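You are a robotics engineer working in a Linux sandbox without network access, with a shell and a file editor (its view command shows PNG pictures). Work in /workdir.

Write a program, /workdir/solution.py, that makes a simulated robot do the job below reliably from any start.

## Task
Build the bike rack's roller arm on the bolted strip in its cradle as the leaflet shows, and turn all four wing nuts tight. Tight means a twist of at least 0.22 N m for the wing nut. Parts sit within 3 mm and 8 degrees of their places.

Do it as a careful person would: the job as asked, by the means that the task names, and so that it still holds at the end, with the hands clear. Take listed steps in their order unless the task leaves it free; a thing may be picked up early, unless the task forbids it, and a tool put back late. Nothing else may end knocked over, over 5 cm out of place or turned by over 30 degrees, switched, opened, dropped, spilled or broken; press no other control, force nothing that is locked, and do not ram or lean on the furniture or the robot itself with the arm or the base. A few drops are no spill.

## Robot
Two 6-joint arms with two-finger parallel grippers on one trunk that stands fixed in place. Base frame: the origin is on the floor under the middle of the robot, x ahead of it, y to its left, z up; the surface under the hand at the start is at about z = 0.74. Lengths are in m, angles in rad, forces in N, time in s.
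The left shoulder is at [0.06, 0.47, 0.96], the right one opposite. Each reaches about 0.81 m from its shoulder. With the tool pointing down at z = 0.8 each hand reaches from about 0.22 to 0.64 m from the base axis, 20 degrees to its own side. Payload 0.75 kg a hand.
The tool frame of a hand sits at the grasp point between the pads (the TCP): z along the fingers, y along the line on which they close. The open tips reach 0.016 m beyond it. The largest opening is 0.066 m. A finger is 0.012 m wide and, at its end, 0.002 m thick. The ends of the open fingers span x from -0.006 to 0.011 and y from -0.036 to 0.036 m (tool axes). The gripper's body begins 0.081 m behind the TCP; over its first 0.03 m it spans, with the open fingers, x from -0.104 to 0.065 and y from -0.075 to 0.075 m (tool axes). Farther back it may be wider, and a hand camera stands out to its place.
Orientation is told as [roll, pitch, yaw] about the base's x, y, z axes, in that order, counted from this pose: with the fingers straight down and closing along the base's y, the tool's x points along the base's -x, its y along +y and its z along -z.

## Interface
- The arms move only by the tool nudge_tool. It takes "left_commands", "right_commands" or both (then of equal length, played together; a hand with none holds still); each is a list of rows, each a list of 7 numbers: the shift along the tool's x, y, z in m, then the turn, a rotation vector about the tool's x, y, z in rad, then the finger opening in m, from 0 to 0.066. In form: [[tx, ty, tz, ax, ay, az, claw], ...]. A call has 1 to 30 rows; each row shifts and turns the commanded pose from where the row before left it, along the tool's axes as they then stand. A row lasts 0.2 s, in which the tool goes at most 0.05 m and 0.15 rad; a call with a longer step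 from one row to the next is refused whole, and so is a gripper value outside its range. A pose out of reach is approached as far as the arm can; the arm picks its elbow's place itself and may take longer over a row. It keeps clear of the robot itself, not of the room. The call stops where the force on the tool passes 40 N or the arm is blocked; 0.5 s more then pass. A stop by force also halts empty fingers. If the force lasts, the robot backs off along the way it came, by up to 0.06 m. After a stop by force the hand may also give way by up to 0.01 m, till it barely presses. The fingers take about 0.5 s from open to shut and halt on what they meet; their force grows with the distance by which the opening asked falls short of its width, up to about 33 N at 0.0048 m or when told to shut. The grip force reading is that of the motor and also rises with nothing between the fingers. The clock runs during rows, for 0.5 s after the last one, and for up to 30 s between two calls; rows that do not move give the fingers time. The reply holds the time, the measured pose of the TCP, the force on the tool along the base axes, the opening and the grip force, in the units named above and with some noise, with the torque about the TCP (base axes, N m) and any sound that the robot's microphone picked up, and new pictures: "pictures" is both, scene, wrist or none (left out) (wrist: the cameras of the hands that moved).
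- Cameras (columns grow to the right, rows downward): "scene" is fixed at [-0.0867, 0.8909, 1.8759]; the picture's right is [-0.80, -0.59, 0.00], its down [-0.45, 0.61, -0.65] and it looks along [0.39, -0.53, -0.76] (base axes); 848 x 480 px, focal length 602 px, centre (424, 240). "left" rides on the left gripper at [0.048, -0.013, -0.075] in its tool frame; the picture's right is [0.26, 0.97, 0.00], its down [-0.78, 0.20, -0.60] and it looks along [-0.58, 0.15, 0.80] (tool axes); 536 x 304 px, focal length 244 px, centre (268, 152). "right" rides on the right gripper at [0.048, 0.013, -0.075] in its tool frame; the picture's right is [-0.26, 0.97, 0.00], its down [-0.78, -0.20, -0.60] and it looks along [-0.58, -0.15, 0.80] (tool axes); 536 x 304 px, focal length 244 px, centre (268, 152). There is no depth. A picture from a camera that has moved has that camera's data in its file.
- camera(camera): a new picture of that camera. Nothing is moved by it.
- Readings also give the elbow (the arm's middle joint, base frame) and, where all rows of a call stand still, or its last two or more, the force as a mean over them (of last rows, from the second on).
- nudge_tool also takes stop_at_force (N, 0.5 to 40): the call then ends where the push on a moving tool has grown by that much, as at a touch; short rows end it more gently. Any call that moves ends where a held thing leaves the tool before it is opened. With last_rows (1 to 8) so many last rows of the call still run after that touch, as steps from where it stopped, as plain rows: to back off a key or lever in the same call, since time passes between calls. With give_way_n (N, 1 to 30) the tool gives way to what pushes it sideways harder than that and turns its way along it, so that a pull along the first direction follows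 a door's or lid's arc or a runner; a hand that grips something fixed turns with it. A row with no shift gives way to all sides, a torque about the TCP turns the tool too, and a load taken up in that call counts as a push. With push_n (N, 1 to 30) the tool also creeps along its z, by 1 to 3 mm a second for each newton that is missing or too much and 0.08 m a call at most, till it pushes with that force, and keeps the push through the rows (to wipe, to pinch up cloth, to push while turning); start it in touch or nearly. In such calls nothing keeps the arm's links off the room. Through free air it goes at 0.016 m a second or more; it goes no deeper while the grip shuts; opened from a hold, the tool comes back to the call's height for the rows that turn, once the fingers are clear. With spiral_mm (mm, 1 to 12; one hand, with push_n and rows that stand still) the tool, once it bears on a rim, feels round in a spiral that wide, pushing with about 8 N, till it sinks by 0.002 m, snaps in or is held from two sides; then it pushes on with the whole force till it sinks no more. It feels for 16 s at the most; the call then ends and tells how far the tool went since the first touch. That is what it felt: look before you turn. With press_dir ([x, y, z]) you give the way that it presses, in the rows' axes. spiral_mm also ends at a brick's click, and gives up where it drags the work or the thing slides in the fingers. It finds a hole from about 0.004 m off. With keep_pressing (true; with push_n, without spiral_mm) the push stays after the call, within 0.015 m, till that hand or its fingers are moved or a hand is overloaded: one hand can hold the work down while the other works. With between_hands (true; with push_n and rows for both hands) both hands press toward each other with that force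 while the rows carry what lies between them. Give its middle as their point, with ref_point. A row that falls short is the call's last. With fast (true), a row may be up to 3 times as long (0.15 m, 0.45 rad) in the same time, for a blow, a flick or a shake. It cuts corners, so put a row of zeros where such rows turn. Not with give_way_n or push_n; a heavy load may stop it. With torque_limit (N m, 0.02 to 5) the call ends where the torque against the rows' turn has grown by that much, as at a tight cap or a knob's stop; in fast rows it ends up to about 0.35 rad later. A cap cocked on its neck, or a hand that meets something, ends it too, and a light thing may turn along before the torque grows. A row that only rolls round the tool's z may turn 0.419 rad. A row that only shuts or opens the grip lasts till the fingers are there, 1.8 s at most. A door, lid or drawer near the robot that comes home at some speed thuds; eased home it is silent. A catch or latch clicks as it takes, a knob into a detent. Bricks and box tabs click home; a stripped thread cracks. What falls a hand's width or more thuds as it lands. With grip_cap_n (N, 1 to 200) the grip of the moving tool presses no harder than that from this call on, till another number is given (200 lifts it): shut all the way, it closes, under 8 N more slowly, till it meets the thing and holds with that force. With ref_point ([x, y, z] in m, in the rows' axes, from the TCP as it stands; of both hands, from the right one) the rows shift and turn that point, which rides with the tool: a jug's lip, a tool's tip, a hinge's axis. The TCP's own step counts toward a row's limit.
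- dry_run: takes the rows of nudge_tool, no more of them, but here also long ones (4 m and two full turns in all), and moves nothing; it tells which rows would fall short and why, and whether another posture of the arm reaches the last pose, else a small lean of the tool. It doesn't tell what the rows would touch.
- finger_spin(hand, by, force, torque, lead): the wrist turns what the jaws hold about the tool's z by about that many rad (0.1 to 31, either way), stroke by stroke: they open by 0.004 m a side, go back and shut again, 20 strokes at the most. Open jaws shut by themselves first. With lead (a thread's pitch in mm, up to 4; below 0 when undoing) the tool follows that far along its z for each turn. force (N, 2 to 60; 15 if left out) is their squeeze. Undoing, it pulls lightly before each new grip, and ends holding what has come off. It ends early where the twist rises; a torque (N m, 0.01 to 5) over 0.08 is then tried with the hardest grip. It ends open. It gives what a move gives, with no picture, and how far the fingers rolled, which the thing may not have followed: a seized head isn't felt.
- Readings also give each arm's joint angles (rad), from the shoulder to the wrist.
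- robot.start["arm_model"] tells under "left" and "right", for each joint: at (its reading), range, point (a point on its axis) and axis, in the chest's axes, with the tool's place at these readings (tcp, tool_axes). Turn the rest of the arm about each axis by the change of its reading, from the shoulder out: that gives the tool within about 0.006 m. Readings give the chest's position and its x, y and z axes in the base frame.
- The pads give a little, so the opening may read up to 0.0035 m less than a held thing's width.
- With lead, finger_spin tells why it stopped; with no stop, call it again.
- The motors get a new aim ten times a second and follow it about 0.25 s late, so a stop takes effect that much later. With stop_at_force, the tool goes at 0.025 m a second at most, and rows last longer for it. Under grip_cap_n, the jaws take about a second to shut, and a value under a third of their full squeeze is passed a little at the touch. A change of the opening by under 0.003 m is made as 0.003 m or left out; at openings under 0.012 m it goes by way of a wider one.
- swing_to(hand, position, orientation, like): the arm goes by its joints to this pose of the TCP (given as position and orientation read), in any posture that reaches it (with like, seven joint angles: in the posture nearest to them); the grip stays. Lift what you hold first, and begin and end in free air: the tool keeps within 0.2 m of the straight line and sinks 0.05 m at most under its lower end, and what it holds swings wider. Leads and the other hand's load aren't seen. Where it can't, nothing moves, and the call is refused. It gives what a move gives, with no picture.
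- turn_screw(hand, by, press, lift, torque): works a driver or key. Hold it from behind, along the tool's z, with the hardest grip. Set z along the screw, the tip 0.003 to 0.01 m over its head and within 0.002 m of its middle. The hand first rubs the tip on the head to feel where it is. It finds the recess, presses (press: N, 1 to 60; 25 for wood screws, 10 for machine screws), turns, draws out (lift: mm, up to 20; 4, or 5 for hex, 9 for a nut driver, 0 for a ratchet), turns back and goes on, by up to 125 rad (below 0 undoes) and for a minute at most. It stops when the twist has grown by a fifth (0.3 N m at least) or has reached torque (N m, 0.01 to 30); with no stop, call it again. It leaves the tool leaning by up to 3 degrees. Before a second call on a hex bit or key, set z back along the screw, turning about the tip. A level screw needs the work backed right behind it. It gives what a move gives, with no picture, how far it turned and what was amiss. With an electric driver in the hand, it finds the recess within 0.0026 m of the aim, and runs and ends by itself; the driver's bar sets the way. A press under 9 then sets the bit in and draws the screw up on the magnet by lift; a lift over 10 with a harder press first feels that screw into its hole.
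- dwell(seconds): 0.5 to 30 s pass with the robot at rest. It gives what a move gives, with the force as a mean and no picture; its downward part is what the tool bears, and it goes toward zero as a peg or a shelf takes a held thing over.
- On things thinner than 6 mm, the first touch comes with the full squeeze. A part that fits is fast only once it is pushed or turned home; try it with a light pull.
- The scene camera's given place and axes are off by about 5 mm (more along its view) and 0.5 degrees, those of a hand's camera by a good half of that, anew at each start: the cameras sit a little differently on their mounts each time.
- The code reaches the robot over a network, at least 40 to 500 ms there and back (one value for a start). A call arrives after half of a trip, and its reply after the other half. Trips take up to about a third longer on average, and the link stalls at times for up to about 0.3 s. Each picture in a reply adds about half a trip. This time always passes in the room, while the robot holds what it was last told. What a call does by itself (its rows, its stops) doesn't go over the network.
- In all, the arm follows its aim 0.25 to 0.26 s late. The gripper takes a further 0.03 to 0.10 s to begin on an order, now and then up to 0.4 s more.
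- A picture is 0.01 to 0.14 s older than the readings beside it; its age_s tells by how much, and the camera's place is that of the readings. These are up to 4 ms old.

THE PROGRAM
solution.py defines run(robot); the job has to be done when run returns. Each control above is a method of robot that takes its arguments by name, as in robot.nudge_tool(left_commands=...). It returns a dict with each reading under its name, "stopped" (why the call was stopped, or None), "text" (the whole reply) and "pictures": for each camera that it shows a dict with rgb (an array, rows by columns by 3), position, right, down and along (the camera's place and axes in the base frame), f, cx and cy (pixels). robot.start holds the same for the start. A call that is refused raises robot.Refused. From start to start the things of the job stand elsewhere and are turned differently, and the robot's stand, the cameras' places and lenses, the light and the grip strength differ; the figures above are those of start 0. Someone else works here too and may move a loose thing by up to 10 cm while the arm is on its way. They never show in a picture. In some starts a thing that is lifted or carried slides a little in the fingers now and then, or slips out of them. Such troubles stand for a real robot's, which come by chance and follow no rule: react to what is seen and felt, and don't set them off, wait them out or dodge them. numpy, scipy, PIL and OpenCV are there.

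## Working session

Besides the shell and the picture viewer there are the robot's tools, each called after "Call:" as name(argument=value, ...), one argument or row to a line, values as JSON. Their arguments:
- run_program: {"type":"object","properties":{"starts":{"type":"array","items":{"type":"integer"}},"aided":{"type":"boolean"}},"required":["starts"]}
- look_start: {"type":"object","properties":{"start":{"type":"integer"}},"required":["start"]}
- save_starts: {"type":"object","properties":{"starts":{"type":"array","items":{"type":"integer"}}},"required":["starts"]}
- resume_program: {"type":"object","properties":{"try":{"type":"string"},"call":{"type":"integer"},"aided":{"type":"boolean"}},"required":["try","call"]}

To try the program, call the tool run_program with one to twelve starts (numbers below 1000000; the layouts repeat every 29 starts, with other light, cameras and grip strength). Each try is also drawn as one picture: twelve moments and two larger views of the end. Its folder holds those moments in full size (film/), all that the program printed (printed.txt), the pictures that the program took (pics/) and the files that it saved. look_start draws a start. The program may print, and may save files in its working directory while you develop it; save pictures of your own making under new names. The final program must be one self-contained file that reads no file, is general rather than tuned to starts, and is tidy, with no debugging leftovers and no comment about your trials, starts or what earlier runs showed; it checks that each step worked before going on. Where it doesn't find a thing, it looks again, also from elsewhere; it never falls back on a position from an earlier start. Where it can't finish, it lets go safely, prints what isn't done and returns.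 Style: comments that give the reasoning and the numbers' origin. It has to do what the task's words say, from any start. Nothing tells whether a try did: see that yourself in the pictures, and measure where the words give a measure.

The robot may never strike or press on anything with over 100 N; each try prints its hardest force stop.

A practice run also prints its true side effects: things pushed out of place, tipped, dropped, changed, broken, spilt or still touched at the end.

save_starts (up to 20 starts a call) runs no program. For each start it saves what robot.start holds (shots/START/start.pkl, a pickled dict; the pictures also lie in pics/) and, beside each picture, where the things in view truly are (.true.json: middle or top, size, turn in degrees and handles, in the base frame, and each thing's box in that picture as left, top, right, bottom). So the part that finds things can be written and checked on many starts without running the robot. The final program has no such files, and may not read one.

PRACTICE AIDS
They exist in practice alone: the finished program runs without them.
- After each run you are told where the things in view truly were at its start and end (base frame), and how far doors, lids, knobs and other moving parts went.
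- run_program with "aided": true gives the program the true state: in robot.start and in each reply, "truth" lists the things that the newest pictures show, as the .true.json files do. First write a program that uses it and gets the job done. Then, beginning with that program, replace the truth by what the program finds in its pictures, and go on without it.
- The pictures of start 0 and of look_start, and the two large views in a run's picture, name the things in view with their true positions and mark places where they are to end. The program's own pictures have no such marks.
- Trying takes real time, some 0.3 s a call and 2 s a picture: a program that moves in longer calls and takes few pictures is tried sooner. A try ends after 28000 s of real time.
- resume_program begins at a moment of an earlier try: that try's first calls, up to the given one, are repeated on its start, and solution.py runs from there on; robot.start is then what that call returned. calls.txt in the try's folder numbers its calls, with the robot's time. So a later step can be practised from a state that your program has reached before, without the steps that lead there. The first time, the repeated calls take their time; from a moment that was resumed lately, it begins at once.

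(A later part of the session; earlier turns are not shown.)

Call:
run_program(
  starts=[0],
  aided=true,
)

```text
start 0: the program ran to its end; ended at 8 s after 9 calls; force stops 0; side effects: none; picture: runs/003_start0/film.png
truly, at the start (base frame, m): top strip middle [0.621, 0.089, 0.768], turned -85.0 degrees; rack roller middle [0.412, 0.369, 0.77], turned -62.0 degrees; nylon washer middle [0.46, 0.487, 0.759], turned -90.0 degrees; nylon washer middle [0.46, 0.553, 0.759], turned -90.0 degrees; short spacer middle [0.401, 0.44, 0.759], turned 73.0 degrees; rack roller middle [0.69, -0.195, 0.758], turned -93.0 degrees; nylon washer middle [0.46, -0.227, 0.759], turned -90.0 degrees; short spacer middle [0.524, -0.202, 0.763], turned -54.0 degrees; rope pulley middle [0.571, -0.308, 0.756], turned 150.0 degrees; long spacer middle [0.692, 0.523, 0.758], turned -102.0 degrees; wing nut middle [0.542, 0.552, 0.757], turned 140.0 degrees; wing nut middle [0.369, 0.597, 0.748], turned -142.0 degrees; wing nut middle [0.397, -0.187, 0.748], turned 28.0 degrees; wing nut middle [0.357, -0.275, 0.757], turned 25.0 degrees; bolted strip middle [0.52, 0.13, 0.823], turned -90.0 degrees; arm cradle middle [0.52, 0.13, 0.76], turned -90.0 degrees
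truly, at the end (base frame, m): top strip middle [0.621, 0.089, 0.768], turned -85.0 degrees; rack roller middle [0.412, 0.369, 0.77], turned -62.0 degrees; nylon washer middle [0.46, 0.487, 0.759], turned -90.0 degrees; nylon washer middle [0.46, 0.553, 0.759], turned -90.0 degrees; short spacer middle [0.401, 0.44, 0.759], turned 73.0 degrees; rack roller middle [0.69, -0.195, 0.758], turned -93.0 degrees; nylon washer middle [0.46, -0.227, 0.759], turned -90.0 degrees; short spacer middle [0.524, -0.202, 0.763], turned -54.0 degrees; rope pulley middle [0.571, -0.308, 0.756], turned 150.0 degrees; long spacer middle [0.692, 0.523, 0.758], turned -102.0 degrees; wing nut middle [0.542, 0.552, 0.757], turned 140.0 degrees; wing nut middle [0.369, 0.597, 0.748], turned -142.0 degrees; wing nut middle [0.397, -0.187, 0.748], turned 28.0 degrees; wing nut middle [0.357, -0.275, 0.757], turned 25.0 degrees; bolted strip middle [0.52, 0.13, 0.823], turned -90.0 degrees; arm cradle middle [0.52, 0.13, 0.76], turned -90.0 degrees
sture reaches the last pose from here)', 'left hand would fall short': 'row 1 (row 1: the arm is stretched; short by 0.3 m and 0.0 rad; no clear posture reaches the last pose from here)', 'truth': [{'name': 'top strip', 'centre': [0.621, 0.089, 0.768], 'size': [0.533, 0.038, 0.015], 'yaw': -85.0, 'tilt': 0, 'foot_top_z': [0.761, 0.776]}, {'name': 'rack roller', 'centre': [0.412, 0.369, 0.77], 'size': [0.035, 0.035, 0.06], 'yaw': -62.0, 'tilt': 0, 'foot_top_z': [0.74, 0.8]}, {'name': 'nylon washer', 'centre': [0.46, 0.487, 0.759], 'size': [0.024, 0.024, 0.005], 'yaw': -90.0, 'tilt': 0, 'foot_top_z': [0.757, 0.762]}, {'name': 'nylon washer', 'centre': [0.46, 0.553, 0.759], 'size': [0.024, 0.024, 0.005], 'yaw': -90.0, 'tilt': 0, 'foot_top_z': [0.757,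 0.762]}, {'name': 'short spacer', 'centre': [0.401, 0.44, 0.759], 'size': [0.038, 0.038, 0.028], 'yaw': 73.0, 'tilt': 16, 'foot_top_z': [0.739, 0.779]}, {'name': 'rack roller', 'centre': [0.69, -0.195, 0.758], 'size': [0.035, 0.035, 0.06], 'yaw': -93.0, 'tilt': 90, 'foot_top_z': [0.738, 0.777]}, {'name': 'nylon washer', 'centre': [0.46, -0.227, 0.759], 'size': [0.024, 0.024, 0.005], 'yaw': -90.0, 'tilt': 0, 'foot_top_z': [0.757, 0.762]}, {'name': 'short spacer', 'centre': [0.524, -0.202, 0.763], 'size': [0.038, 0.038, 0.028], 'yaw': -54.0, 'tilt': 0, 'foot_top_z': [0.749, 0.777]}, {'name': 'rope pulley', 'centre': [0.571, -0.308, 0.756], 'size': [0.05, 0.05, 0.014], 'yaw': 150.0, 'tilt': 0, 'foot_top_z': [0.749, 0.763]}, {'name': 'long spacer', 'centre': [0.692, 0.523, 0.758], 'size': [0.038, 0.038, 0.071], 'yaw': -102.0, 'tilt': 90, 'foot_top_z': [0.733, 0.782]}, {'name': 'wing nut', 'centre': [0.542, 0.552, 0.757], 'size': [0.039, 0.016, 0.022], 'yaw': 140.0, 'tilt': 90, 'foot_top_z': [0.749, 0.765]}, {'name': 'wing nut', 'centre': [0.369, 0.597, 0.748], 'size': [0.039, 0.016, 0.022], 'yaw': -142.0, 'tilt': 90, 'foot_top_z': [0.734, 0.761]}, {'name': 'wing nut', 'centre': [0.397, -0.187, 0.748], 'size': [0.039, 0.016, 0.022], 'yaw': 28.0, 'tilt': 90, 'foot_top_z': [0.734, 0.761]}, {'name': 'wing nut', 'centre': [0.357, -0.275, 0.757], 'size': [0.039, 0.016, 0.022], 'yaw': 25.0, 'tilt': 90, 'foot_top_z': [0.749, 0.765]}, {'name': 'bolted strip', 'centre': [0.52, 0.13, 0.823], 'size': [0.533, 0.038, 0.119], 'yaw': -90.0, 'tilt': 0, 'foot_top_z': [0.764, 0.883]}, {'name': 'arm cradle', 'centre': [0.52, 0.13, 0.76], 'size': [0.58, 0.075, 0.04], 'yaw': -90.0, 'tilt': 0, 'foot_top_z': [0.74, 0.78]}], 'pictures': {}}
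```

```bash
cd /workdir; ls -R runs/003_start0; cat runs/003_start0/calls.txt; cut -c1-600 runs/003_start0/printed.txt
```

```text
runs/003_start0:
calls.txt
film
film.png
pics
printed.txt
solution.py

runs/003_start0/film:
00_0s.png
01_0s.png
02_1s.png
03_1s.png
04_1s.png
05_7s.png
06_7s.png
07_8s.png
08_8s.png
09_8s.png
10_8s.png
11_8s.png

runs/003_start0/pics:
000_left.json
000_left.png
000_right.json
000_right.png
000_scene.json
000_scene.png
001_left.json
001_left.png
001_scene.json
001_scene.png
002_left.json
002_left.png
003_left.json
003_left.png
004_left.json
004_left.png
005_left.json
005_left.png
006_left.json
006_left.png
006_scene.json
006_scene.png
007_left.json
007_left.png
007_scene.json
007_scene.png
008_left.json
008_left.png
1 1.4 s nudge_tool
2 2.7 s nudge_tool
3 4.0 s nudge_tool
4 4.8 s nudge_tool
5 5.8 s nudge_tool
6 6.8 s nudge_tool
7 7.6 s nudge_tool
8 7.8 s camera
9 7.9 s dry_run
/workdir/runs/003_start0 ['Refused', 'start']
[{'name': 'top strip', 'centre': [0.621, 0.089, 0.768], 'size': [0.533, 0.038, 0.015], 'yaw': -85.0, 'tilt': 0, 'foot_top_z': [0.761, 0.776]}, {'name': 'rack roller', 'centre': [0.412, 0.369, 0.77], 'size': [0.035, 0.035, 0.06], 'yaw': -62.0, 'tilt': 0, 'foot_top_z': [0.74, 0.8]}, {'name': 'nylon washer', 'centre': [0.46, 0.487, 0.759], 'size': [0.024, 0.024, 0.005], 'yaw': -90.0, 'tilt': 0, 'foot_top_z': [0.757, 0.762]}, {'name': 'nylon washer', 'centre': [0.46, 0.553, 0.759], 'size': [0.024, 0.024, 0.005], 'yaw': -90.0, 'tilt': 0, 'foot_top_z': [0.757, 0.762]}, {'name': 'short spacer', 'cent
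cmd [0.45 0.25 1.  ] [0. 0. 0.] got [0.4495, 0.2499, 1.0012] [0.005, 0.011, -0.003] [-7.8, 4.8, -2.0] None 1.4
time_s: 1.4
left_position: [0.4495, 0.2499, 1.0012]
left_orientation: [0.005, 0.011, -0.003]
left_force: [-7.8, 4.8, -2.0]
left_wrist_torque: [0.14, 0.14, 0.02]
left_width: 0.066
left_grasp_force: 0.0
left_joint angles: [0.513, 0.319, 0.0, 1.335, 0.002, 1.499, 0.51]
left_elbow: [0.1909, 0.3961, 1.226]
right_position: [0.2871, -0.0194, 1.027]
right_orientation: [-0.017, 0.007, 0.005]
right_force: [-1.7, -5.3, -3.1]
right_wrist_torque: [0.21, -0.07, 0.01]
right_width: 0.066
right_grasp_force: 0.0
right_joint angles: [1.103, 0.569, 0.0, 0.846, 0.0, 1.744, 1.098]
right_elbow: [0.155, -0.281, 1.1809]
left joints allow a turn about the tool's z of: [3.491, -2.443]
chest position: [-0.0, 0.0, 0.9601]
chest axes: [[1.0, 0.0, 0.0], [0.0, 1.0, 0.0], [0.0, 0.0, 1.0]]
dict_keys(['stopped', 'text', 'time_s', 'left_position', 'left_orientation', 'left_force', 'left_wrist_torque', 'left_width', 'left_grasp_force', 'left_joint angles', 'left_elbow', 'right_position', 'right_orientation', 'right_force', 'right_wrist_torque', 'right_width', 'right_grasp_force', 'right_joint angles', 'right_elbow', "left joints allow a turn about the tool's z of", 'chest position', 'chest axes', 'truth', 'pictures'])
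cmd [0.55 0.2  1.  ] [ 0.  -0.3  0. ] got [0.5475, 0.2, 0.9976] [0.002, -0.288, 0.002] [-11.2, 7.6, -3.4] None 2.7
cmd [0.62 0.15 0.98] [-0.  -0.3 -0.2] got [0.5977, 0.162, 0.984] [0.004, -0.297, -0.138] [-6.9, 2.7, 0.0] None 4.0
cmd [0.68 0.15 0.96] [-0.  -0.3 -0.2] got [0.598, 0.1618, 0.9829] [0.004, -0.297, -0.139] [-4.6, 2.6, 0.8] None 4.8
cmd [0.68 0.2  0.96] [-0.  -0.3 -0.2] got [0.6006, 0.2152, 0.9691] [0.004, -0.274, -0.134] [19.0, -10.6, 2.5] None 5.8
cmd [0.68 0.1  0.96] [-0.  -0.3 -0.2] got [0.5966, 0.1605, 0.9831] [-0.002, -0.293, -0.146] [-6.1, 4.1, -0.1] None 6.8
cmd [0.68 0.05 0.96] [-0.  -0.3 -0.2] got [0.5972, 0.1603, 0.9833] [-0.002, -0.295, -0.143] [-3.3, 3.4, 0.2] None 7.6
taken dict_keys(['stopped', 'text', 'taken', 'truth', 'pictures'])
{'stopped': None, 'text': 'left hand would fall short: row 1 (row 1: the arm is stretched; short by 0.3 m and 0.0 rad; no clear posture reaches the last pose from here)', 'left hand would fall short': 'row 1 (row 1: the arm is stretched; short by 0.3 m and 0.0 rad; no clear posture reaches the last pose from here)', 'truth': [{'name': 'top strip', 'centre': [0.621, 0.089, 0.768], 'size': [0.533, 0.038, 0.015], 'yaw': -85.0, 'tilt': 0, 'foot_top_z': [0.761, 0.776]}, {'name': 'rack roller', 'centre': [0.412, 0.369, 0.77], 'size': [0.035, 0.035, 0.06], 'yaw': -62.0, 'tilt': 0, 'foot_top_z': [0.74
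```

View /workdir/runs/003_start0/film.png

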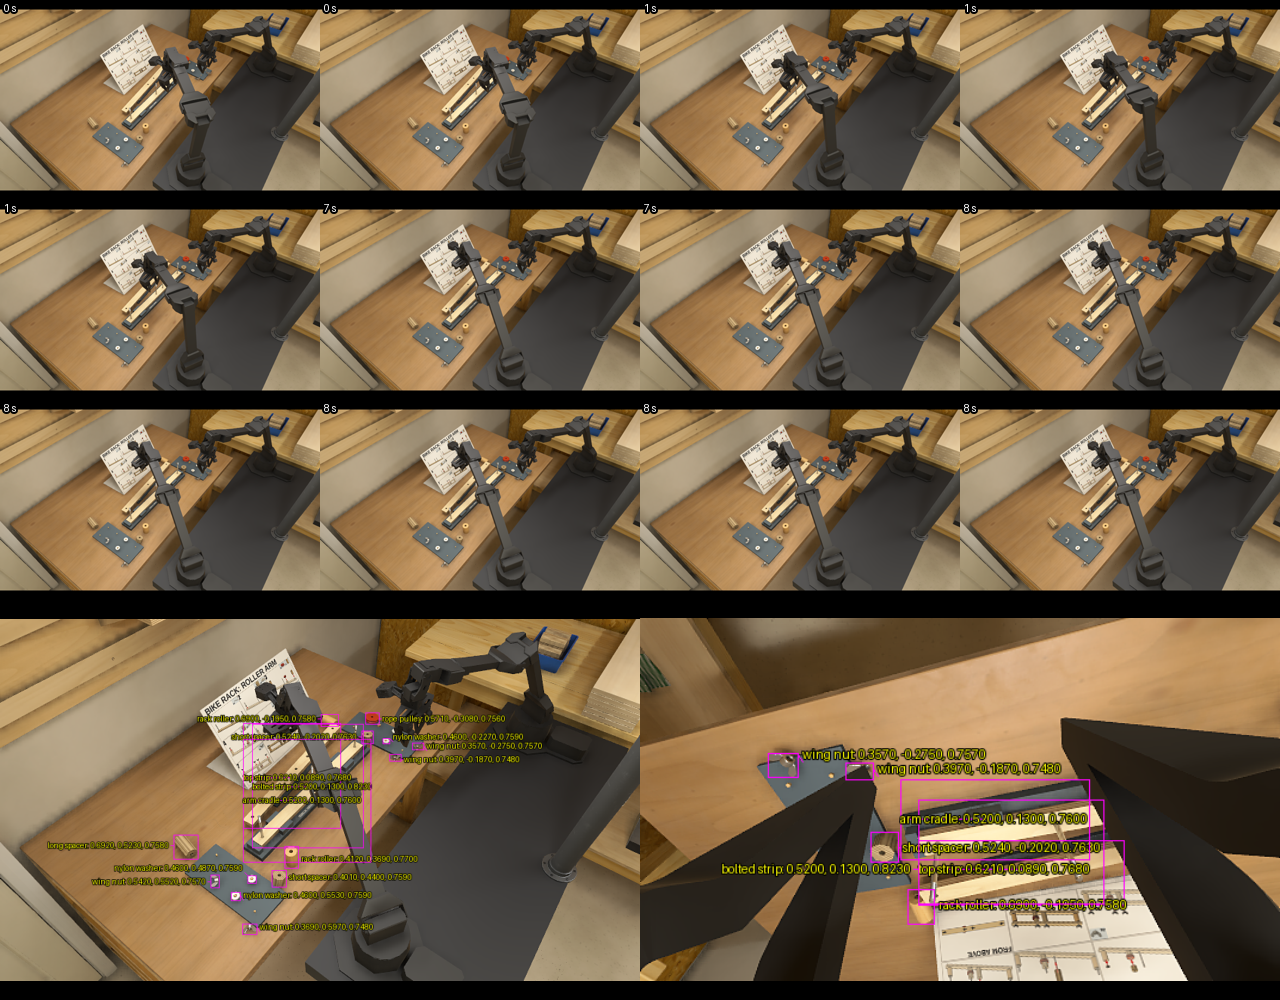

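```bash
cd /workdir; cat > mont.py <<'EOF'
import sys
from PIL import Image, ImageDraw
def mont(files,out,cols=2,scale=1.0,rot=False,crop=None):
    ims=[Image.open(f).convert('RGB') for f in files]
    if crop: ims=[i.crop(crop) for i in ims]
    if rot: ims=[i.rotate(180) for i in ims]
    ims=[i.resize((int(i.width*scale),int(i.height*scale)),Image.BICUBIC) for i in ims]
    w=max(i.width for i in ims);h=max(i.height for i in ims)
    M=Image.new('RGB',(w*cols,h*((len(ims)+cols-1)//cols)))
    for k,(i,f) in enumerate(zip(ims,files)):
        ImageDraw.Draw(i).text((2,2),f.split('/')[-1],fill=(0,255,0))
        M.paste(i,((k%cols)*w,(k//cols)*h))
    M.save(out)
if __name__=='__main__':
    import argparse
    a=argparse.ArgumentParser();a.add_argument('files',nargs='+');a.add_argument('-c',type=int,default=2);a.add_argument('-s',type=float,default=1);a.add_argument('-r',action='store_true');a.add_argument('-o',default='pics/v.png');a.add_argument('--crop',type=int,nargs=4)
    a=a.parse_args();mont(a.files,a.o,a.c,a.s,a.r,a.crop)
EOF
python3 mont.py -r -s 1.5 runs/003_start0/pics/00[1256]_left.png
```

```text
(no output)
```

View /workdir/pics/v.png

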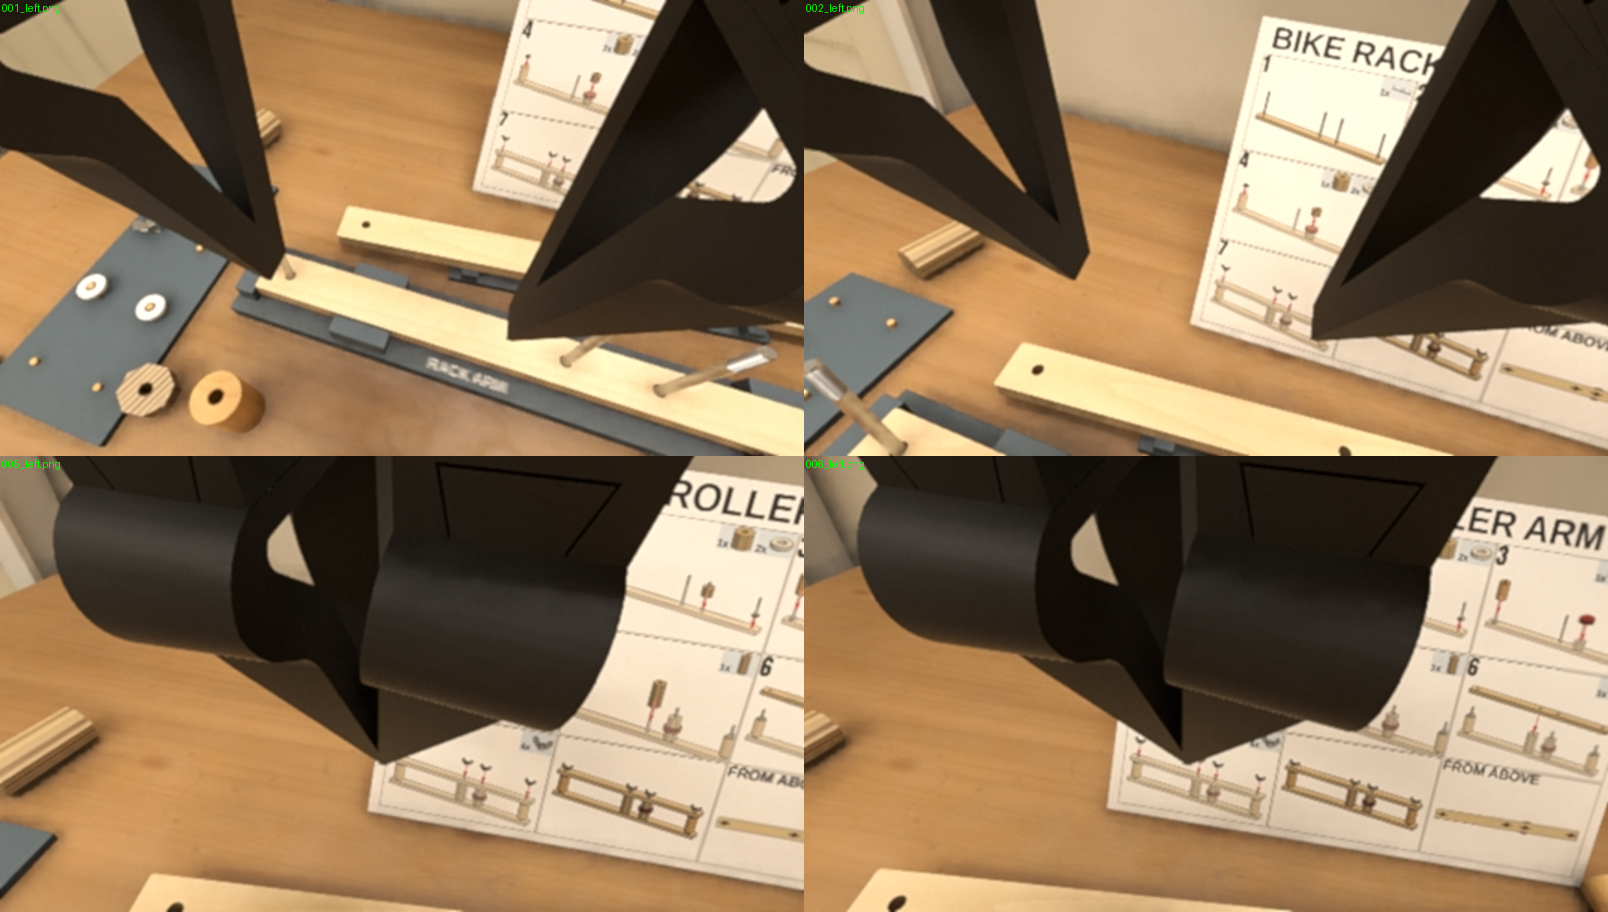

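```bash
cd /workdir; python3 -c "
import importlib
for m in 'numpy scipy cv2 PIL matplotlib sklearn numba torch skimage'.split():
    try: print(m, importlib.import_module(m).__version__)
    except Exception as e: print(m,'no')
"; which gcc g++ cc; python3 -c "
import json,collections
for s in range(29):
    T={}
    for c in ('scene','left','right'):
        for x in json.load(open(f'shots/{s}/pics/000_{c}.true.json'))['things']: T[(x['name'],tuple(x['centre']))]=x
    t=list(T.values())
    g=lambda n:[x for x in t if x['name']==n]
    b=g('bolted strip'); ts=g('top strip')
    print(s,'B',b and (b[0]['centre'],int(b[0]['yaw'])),'T',ts and (ts[0]['centre'][:2],int(ts[0]['yaw'])),end=' | ')
    for n,a in (('nylon washer','W'),('rack roller','R'),('short spacer','S'),('long spacer','L'),('rope pulley','P'),('wing nut','N')):
        print(a,','.join(('l' if x['centre'][1]>(b[0]['centre'][1] if b else 0.1) else 'r')+str(x['tilt']) for x in g(n)),end=' ')
    print(set(x['name'] for x in t)-{'nylon washer','rack roller','short spacer','long spacer','rope pulley','wing nut','bolted strip','top strip','arm cradle'} or '')
"
```

```text
numpy 2.3.5
scipy 1.16.1
cv2 4.12.0
PIL 12.3.0
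matplotlib no
sklearn no
numba no
torch no
skimage no
0 B ([0.52, 0.13, 0.823], -90) T ([0.621, 0.089], -85) | W l0,l0,r0 R l0,r90 S l16,r0 L l90 P r0 N l90,l90,r90,r90 
1 B ([0.47, 0.03, 0.823], -90) T ([0.573, -0.003], -86) | W l0,l0,r0,r0 R l0,r0 S l0,r0 L l0 P r0 N l90,l140,r117,r0 
2 B ([0.47, 0.08, 0.823], -90) T ([0.581, 0.102], -93) | W l0,l0,r0,r0 R l0,r0 S l0,r0 L l0 P r15 N l117,l90,r76,r90 
3 B ([0.52, 0.03, 0.823], -90) T ([0.63, 0.063], -84) | W l0,l0,r0,r0 R l0,r0 S l0,r0 L l90 P r0 N l90,l90,r90,r90 
4 B [] T ([0.623, 0.107], -87) | W l0,l0,r0,r0 R l0,r0 S l25,r0 L l0 P r0 N l90,l0,r90,r81 {'left peg board'}
5 B ([0.52, -0.07, 0.823], -90) T ([0.622, -0.053], -89) | W r0,r0 R l0,r0 S l26,r0 L l90 P r0 N l90,l90,r90,r90 {'strip rest'}
6 B ([0.47, -0.02, 0.823], -90) T ([0.58, -0.051], -89) | W l0,l0,r0,r0 R l0,r0 S l0,r0 L l0 P r11 N l90,l90,r90,r90 
7 B ([0.47, 0.08, 0.823], -90) T ([0.579, 0.104], -89) | W l0,l0,r0,r0 R l0,r0 S l0,r0 L l0 P r0 N l90,l90,r90,r89 
8 B ([0.52, -0.07, 0.823], -90) T ([0.619, -0.06], -90) | W l0,l0,r0,r0 R l0,r90 S l0,r0 L l0 P r17 N l90,l90,r117,r90 
9 B ([0.52, 0.08, 0.823], -90) T ([0.62, 0.124], -90) | W l0,l0,r0,r0 R l0,r90 S l0,r18 L l0 P r0 N l90,l0,r87,r90 
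10 B ([0.52, 0.03, 0.823], -90) T ([0.623, 0.072], -85) | W l0,l0,r0,r0 R l0,r0 S l0,r0 L l0 P r19 N l90,l90,r135,r90 
11 B ([0.52, -0.07, 0.823], -90) T ([0.629, -0.074], -87) | W l0,l0,r0,r0 R l0,r0 S l21,r0 L l0 P r14 N l90,l90,r90,r117 
12 B ([0.52, 0.08, 0.823], -90) T ([0.63, 0.092], -89) | W l0,l0,r0,r0 R l0,r90 S l0,r0 L l0 P r0 N l90,l90,r90,r89 
13 B ([0.42, -0.17, 0.823], -90) T ([0.529, -0.189], -91) | W l0,l0,r0,r0 R l0,r0 S l0,r0 L l90 P r16 N l90,l90,r90,r85 
14 B ([0.47, -0.02, 0.823], -90) T ([0.574, 0.024], -93) | W l0,l0,r0,r0 R l0,r0 S l0,r0 L l90 P r16 N l90,l90,r0,r90 
15 B ([0.52, -0.07, 0.823], -90) T ([0.62, -0.071], -90) | W r0,r0 R l0,r0 S l0,r0 L l0 P r0 N l90,l90,r90,r90 {'left peg board'}
16 B ([0.47, 0.08, 0.823], -90) T ([0.571, 0.096], -88) | W l0,l0,r0,r0 R l0,r0 S l27,r0 L l0 P r14 N l0,r87,r90 
17 B ([0.52, 0.13, 0.823], -90) T ([0.624, 0.174], -84) | W l0,l0,r0,r0 R l0,r0 S l0 L l90 P r19 N l90,l87,r90,r90 
18 B [] T ([0.622, 0.168], -92) | W l0,l0,r0,r0 R l0,r0 S l0,r0 L l90 P r16 N l90,l90,r90,r91 {'left peg board'}
19 B ([0.52, 0.13, 0.823], -90) T ([0.625, 0.139], -90) | W l0,l0,r0 R l90,r0 S l0,r0 L l0 P r13 N l90,l90,r90,r90 
20 B ([0.47, 0.13, 0.823], -90) T ([0.573, 0.129], -92) | W l0,l0,r0,r0 R l0,r0 S l0,r21 L l0 P r19 N l90,l90,r90,r90 
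21 B ([0.52, 0.13, 0.823], -90) T ([0.63, 0.099], -90) | W l0,l0,r0,r0 R l0,r0 S l0,r0 L l0 P r19 N l90,l90,r90,r90 
22 B ([0.47, 0.08, 0.823], -90) T ([0.575, 0.102], -91) | W l0,l0,r0,r0 R l0,r0 S l0,r17 L l0 P r0 N l90,l93,r90,r129 
23 B ([0.52, -0.07, 0.823], -90) T ([0.627, -0.061], -87) | W l0,l0,r0,r0 R l0,r90 S l0,r0 L l0 P r0 N l90,l90,r90,r90 
24 B [] T ([0.525, 0.113], -91) | W l0,l0,r0,r0 R l0,r0 S l25,r0 L l90 P r10 N l90,l78,r90,r89 {'left peg board'}
25 B ([0.52, 0.03, 0.823], -90) T ([0.629, 0.069], -89) | W l0,l0,r0,r0 R l0,r0 S l0,r25 L l0 P r0 N l78,l91,r90,r140 
26 B ([0.52, 0.08, 0.823], -90) T ([0.624, 0.076], -88) | W l0,l0,r0,r0 R l0,r90 S l0,r19 L l90 P r14 N l90,l89,r117,r90 
27 B ([0.42, 0.08, 0.823], -90) T ([0.523, 0.116], -88) | W l0,l0,r0,r0 R l0,r0 S l0,r23 L l0 P  N l90,l90,r90,r90 
28 B ([0.52, -0.07, 0.823], -90) T ([0.63, -0.07], -90) | W l0,l0,r0,r0 R l0,r0 S l0,r0 L l0 P r13 N l90,l90,r90,r130 which: no gcc in (/usr/local/sbin:/usr/local/bin:/usr/sbin:/usr/bin:/sbin:/bin)
which: no g++ in (/usr/local/sbin:/usr/local/bin:/usr/sbin:/usr/bin:/sbin:/bin)
which: no cc in (/usr/local/sbin:/usr/local/bin:/usr/sbin:/usr/bin:/sbin:/bin)
```

Call:
look_start(
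  start=3,
)

```text
time_s: 0.0
left_position: [0.2665, 0.1122, 1.0674]
left_orientation: [0.011, 0.007, -0.002]
left_force: [0.2, -0.2, -0.2]
left_wrist_torque: [0.05, 0.01, -0.02]
left_width: 0.066
left_grasp_force: 0.1
left_joint angles: [1.047, 0.195, 0.0, 1.293, 0.002, 1.665, 1.045]
left_elbow: [0.1183, 0.3691, 1.2431]
right_position: [0.3224, -0.1411, 1.0429]
right_orientation: [-0.011, 0.012, 0.004]
right_force: [-0.4, -0.3, 0.0]
right_wrist_torque: [0.0, 0.02, 0.01]
right_width: 0.066
right_grasp_force: 0.0
right_joint angles: [0.895, 0.222, 0.0, 1.339, 0.003, 1.597, 0.892]
right_elbow: [0.138, -0.373, 1.2399]
chest position: [-0.0001, 0.0003, 0.9597]
chest axes: [[1.0, 0.0004, 0.0], [-0.0004, 1.0, 0.0], [0.0, 0.0, 1.0]]
pictures: runs/004_start3/pics/000_scene.png, runs/004_start3/pics/000_right.png, runs/004_start3/pics/000_left.png
```

```bash
mkdir -p /workdir/src /workdir/exp; cd /workdir; cat > exp/base.py <<'EOF'
import numpy as np, pickle, os
from scipy.spatial.transform import Rotation as Rot
R0=np.diag([-1.,1,-1])
def rpy2R(o): return Rot.from_euler('xyz',o).as_matrix()@R0
def R2rpy(R): return Rot.from_matrix(R@R0.T).as_euler('xyz')
def rv(v): return Rot.from_rotvec(v).as_matrix()
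LOG=[]
def log(kind,kw,r):
    LOG.append((kind,kw,r))
def dump():
    pickle.dump(LOG,open('log.pkl','wb'))
class A:
    def __init__(s,robot,side):
        s.r=robot; s.side=side; s.last=robot.start; s.w=robot.start[side+'_width']
        s.w=min(s.w,0.066)
        s.sync()
    def sync(s):
        s.p=np.array(s.last[s.side+'_position']); s.R=rpy2R(s.last[s.side+'_orientation'])
    def rows(s,p,R,step=0.04,astep=0.13):
        v=Rot.from_matrix(s.R.T@R).as_rotvec()
        n=int(max(1,np.ceil(np.linalg.norm(p-s.p)/step),np.ceil(np.linalg.norm(v)/astep)))
        rows=[];Rc=s.R.copy()
        for i in range(n):
            rows.append([float(x) for x in list(Rc.T@(p-s.p)/n)+list(v/n)+[s.w]]); Rc=Rc@rv(v/n)
        return rows
    def go(s,p=None,R=None,w=None,pics=None,still=0,step=0.04,tag='',**kw):
        if w is not None: s.w=w
        p=s.p if p is None else np.array(p,float)
        R=s.R if R is None else R
        rows=s.rows(p,R,step)+[[0,0,0,0,0,0,s.w]]*still
        while rows:
            k=dict(kw)
            if pics and len(rows)<=30: k['pictures']=pics
            r=s.r.nudge_tool(**{s.side+'_commands':rows[:30]},**k); rows=rows[30:]
        s.p=p; s.R=R; s.last=r
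        log(s.side,dict(p=p,R=R,w=s.w,tag=tag),r)
        s.show(r,tag)
        return r
    def show(s,r,tag=''):
        print(tag,s.side,'cmd',np.round(s.p,4),np.round(R2rpy(s.R),3),'err mm',np.round(1000*(r[s.side+'_position']-s.p),1),'mrad',np.round(1000*Rot.from_matrix(rpy2R(r[s.side+'_orientation'])@s.R.T).as_rotvec()),'F',r[s.side+'_force'],'w',r[s.side+'_width'],r[s.side+'_grasp_force'],r['stopped'],r['time_s'])
EOF
cat > exp/e1.py <<'EOF'
def run(robot):
    log('start',{},robot.start)
    rng=np.random.default_rng(0)
    B=[t for t in robot.start['truth'] if t['name']=='bolted strip'][0]['centre']
    for side,sg in (('left',1),('right',-1)):
        a=A(robot,side)
        home=a.p.copy()
        sh=np.array([0.06,0.47*sg])
        if side=='left':
            a.go([0.45,0.3,0.98],rpy2R([0,0,0]))
            for d in [0,0,1,1,1,1,1,-1,-1,-1,-1,-1,-1,-1,3,3,-3,-3]:
                a.go(a.p+[0,d*0.001,0],tag='y%d'%d)
            for d in [1,1,1,1,-1,-1,-1,-1,-1,-1]:
                a.go(a.p+[d*0.001,0,0],tag='x%d'%d)
            for d in [1,1,1,1,-1,-1,-1,-1,-1,-1]:
                a.go(a.p+[0,0,d*0.001],tag='z%d'%d)
        n=0
        while n<22:
            p=np.array([rng.uniform(0.38,0.56),B[1]+sg*rng.uniform(0.0,0.42),rng.uniform(0.92,0.99)])
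            az=np.arctan2(p[1]-sh[1],p[0]-sh[0])
            R=rv([0,0,az])@rv([0,rng.uniform(-0.35,0.3),0])@rv([0,0,rng.uniform(-1.3,1.3)])@R0
            wr=p-0.2*R[:,2]
            if np.linalg.norm(wr-[0.06,0.47*sg,0.96])>0.59: continue
            a.go(p,R,w=float(rng.choice([0.066,0.066,0.04,0.02])),pics='wrist',still=2); n+=1
        a.go([0.3,0.45*sg,1.0],rpy2R([0,0,0]),pics='both')
    dump()
EOF
cat exp/base.py exp/e1.py > solution.py
```

```text
(no output)
```

Call:
run_program(
  starts=[3],
  aided=true,
)

```text
start 3: the program ran to its end; ended at 161 s after 85 calls; force stops 0; side effects: none; picture: runs/005_start3/film.png
truly, at the start (base frame, m): top strip middle [0.63, 0.063, 0.768], turned -84.0 degrees; rack roller middle [0.6, 0.387, 0.779], turned -90.0 degrees; nylon washer middle [0.46, 0.387, 0.759], turned -90.0 degrees; nylon washer middle [0.46, 0.453, 0.759], turned -90.0 degrees; short spacer middle [0.408, 0.281, 0.754], turned 114.0 degrees; rack roller middle [0.617, -0.316, 0.779], turned -5.0 degrees; nylon washer middle [0.46, -0.327, 0.759], turned -90.0 degrees; nylon washer middle [0.46, -0.393, 0.759], turned -90.0 degrees; short spacer middle [0.53, -0.327, 0.763], turned -90.0 degrees; rope pulley middle [0.558, -0.414, 0.756], turned 16.0 degrees; long spacer middle [0.668, 0.539, 0.758], turned -28.0 degrees; wing nut middle [0.408, 0.443, 0.757], turned -25.0 degrees; wing nut middle [0.522, 0.467, 0.757], turned -138.0 degrees; wing nut middle [0.65, -0.367, 0.748], turned 8.0 degrees; wing nut middle [0.352, -0.438, 0.748], turned -131.0 degrees; bolted strip middle [0.52, 0.03, 0.823], turned -90.0 degrees
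truly, at the end (base frame, m): top strip middle [0.63, 0.063, 0.768], turned -84.0 degrees; rack roller middle [0.6, 0.387, 0.779], turned -90.0 degrees; nylon washer middle [0.46, 0.387, 0.759], turned -90.0 degrees; nylon washer middle [0.46, 0.453, 0.759], turned -90.0 degrees; short spacer middle [0.408, 0.281, 0.754], turned 114.0 degrees; rack roller middle [0.617, -0.316, 0.779], turned -5.0 degrees; nylon washer middle [0.46, -0.327, 0.759], turned -90.0 degrees; nylon washer middle [0.46, -0.393, 0.759], turned -90.0 degrees; short spacer middle [0.53, -0.327, 0.763], turned -90.0 degrees; rope pulley middle [0.558, -0.414, 0.756], turned 16.0 degrees; long spacer middle [0.668, 0.539, 0.758], turned -28.0 degrees; wing nut middle [0.408, 0.443, 0.757], turned -25.0 degrees; wing nut middle [0.522, 0.467, 0.757], turned -138.0 degrees; wing nut middle [0.65, -0.367, 0.748], turned 8.0 degrees; wing nut middle [0.352, -0.438, 0.748], turned -131.0 degrees; left peg board middle [0.495, 0.42, 0.751], turned -90.0 degrees
 F [-6.1, -1.7, 0.1] w 0.0201 0.0 None 116.5
 right cmd [ 0.484  -0.2229  0.9874] [ 0.    -0.303  0.528] err mm [-1.5  0.3 -6.9] mrad [-6. 20.  1.] F [-1.3, -1.0, -4.1] w 0.0398 0.1 None 118.4
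 right cmd [ 0.4119 -0.133   0.9244] [-0.107  0.058 -0.311] err mm [-1.3 -0.   2. ] mrad [ 1. -6.  4.] F [-8.1, -7.7, -0.9] w 0.0398 0.0 None 121.0
 right cmd [ 0.4511 -0.3369  0.9531] [0.157 0.187 1.034] err mm [-1.2  2.  -8.4] mrad [ 5. 23. -1.] F [2.2, 0.7, -2.9] w 0.0201 0.0 None 124.3
 right cmd [ 0.4629 -0.1831  0.9753] [-0.061 -0.283  0.832] err mm [ 1.3  1.3 -7.1] mrad [-5. 16.  1.] F [7.5, 5.1, 0.0] w 0.0201 0.2 None 126.4
 right cmd [ 0.4155 -0.3094  0.9542] [-0.218  0.197 -0.422] err mm [1.2 1.9 2.8] mrad [15. -7.  4.] F [-0.8, -0.4, 0.9] w 0.0656 0.2 None 129.6
 right cmd [ 0.5589 -0.2981  0.954 ] [-0.063 -0.042  1.315] err mm [-2.6  1.  -0.3] mrad [ 5.  6. -0.] F [-10.8, -3.0, -1.8] w 0.0197 0.0 None 133.5
 right cmd [ 0.3956 -0.2675  0.9752] [-0.076  0.152  0.075] err mm [ 3.1  0.6 -6.4] mrad [-1.  7.  2.] F [6.3, 3.8, -1.0] w 0.0398 0.1 None 136.5
 right cmd [ 0.4206 -0.1222  0.9492] [-0.002  0.001 -0.24 ] err mm [-2.7 -1.5 -0.7] mrad [5. 7. 5.] F [-7.9, -7.7, -1.4] w 0.0197 0.1 None 138.4
 right cmd [ 0.5067 -0.3149  0.9887] [-0.039  0.195  0.133] err mm [-0.9 -0.1  1.5] mrad [12.  6. -5.] F [-12.3, -4.6, -2.8] w 0.066 0.0 None 140.7
 right cmd [ 0.5355 -0.2647  0.9406] [0.027 0.146 0.593] err mm [1.2 0.6 0.6] mrad [ 9.  5. -4.] F [-13.2, -6.4, -3.2] w 0.0201 0.1 None 142.5
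 right cmd [ 0.3969 -0.1344  0.9252] [ 0.007 -0.04   0.598] err mm [-1.3  1.3 -8. ] mrad [-5. 15.  7.] F [8.8, 8.4, -0.3] w 0.0401 0.0 None 144.6
 right cmd [ 0.5414 -0.215   0.9228] [0.02  0.111 0.668] err mm [-2.1 -0.1  0.6] mrad [11.  4. -6.] F [-14.3, -8.0, -2.2] w 0.066 0.0 None 146.7
 right cmd [ 0.4108 -0.1345  0.9727] [-0.015 -0.063  0.993] err mm [-0.9  0.9 -9.1] mrad [-8. 17.  0.] F [9.4, 10.2, 0.5] w 0.0201 0.1 None 148.8
 right cmd [ 0.4672 -0.3475  0.926 ] [-0.044  0.092 -0.157] err mm [ 0.1 -0.2  1. ] mrad [12. -3.  4.] F [0.3, 0.7, 1.6] w 0.066 0.1 None 151.6
 right cmd [ 0.4116 -0.2534  0.9454] [-0.124 -0.055  1.709] err mm [ 1.   0.1 -4.9] mrad [-0. 10. -7.] F [8.9, 5.3, -0.7] w 0.066 0.1 None 155.7
 right cmd [ 0.4802 -0.0634  0.959 ] [-0.185 -0.289  1.35 ] err mm [-0.1 -0.6  0.5] mrad [1. 1. 3.] F [-8.7, -9.3, -1.7] w 0.066 0.0 None 157.9
 right cmd [ 0.3  -0.45  1.  ] [0. 0. 0.] err mm [ 2.6  2.7 -2.5] mrad [11. -3.  4.] F [5.4, 0.0, 1.3] w 0.066 0.1 None 160.8
```

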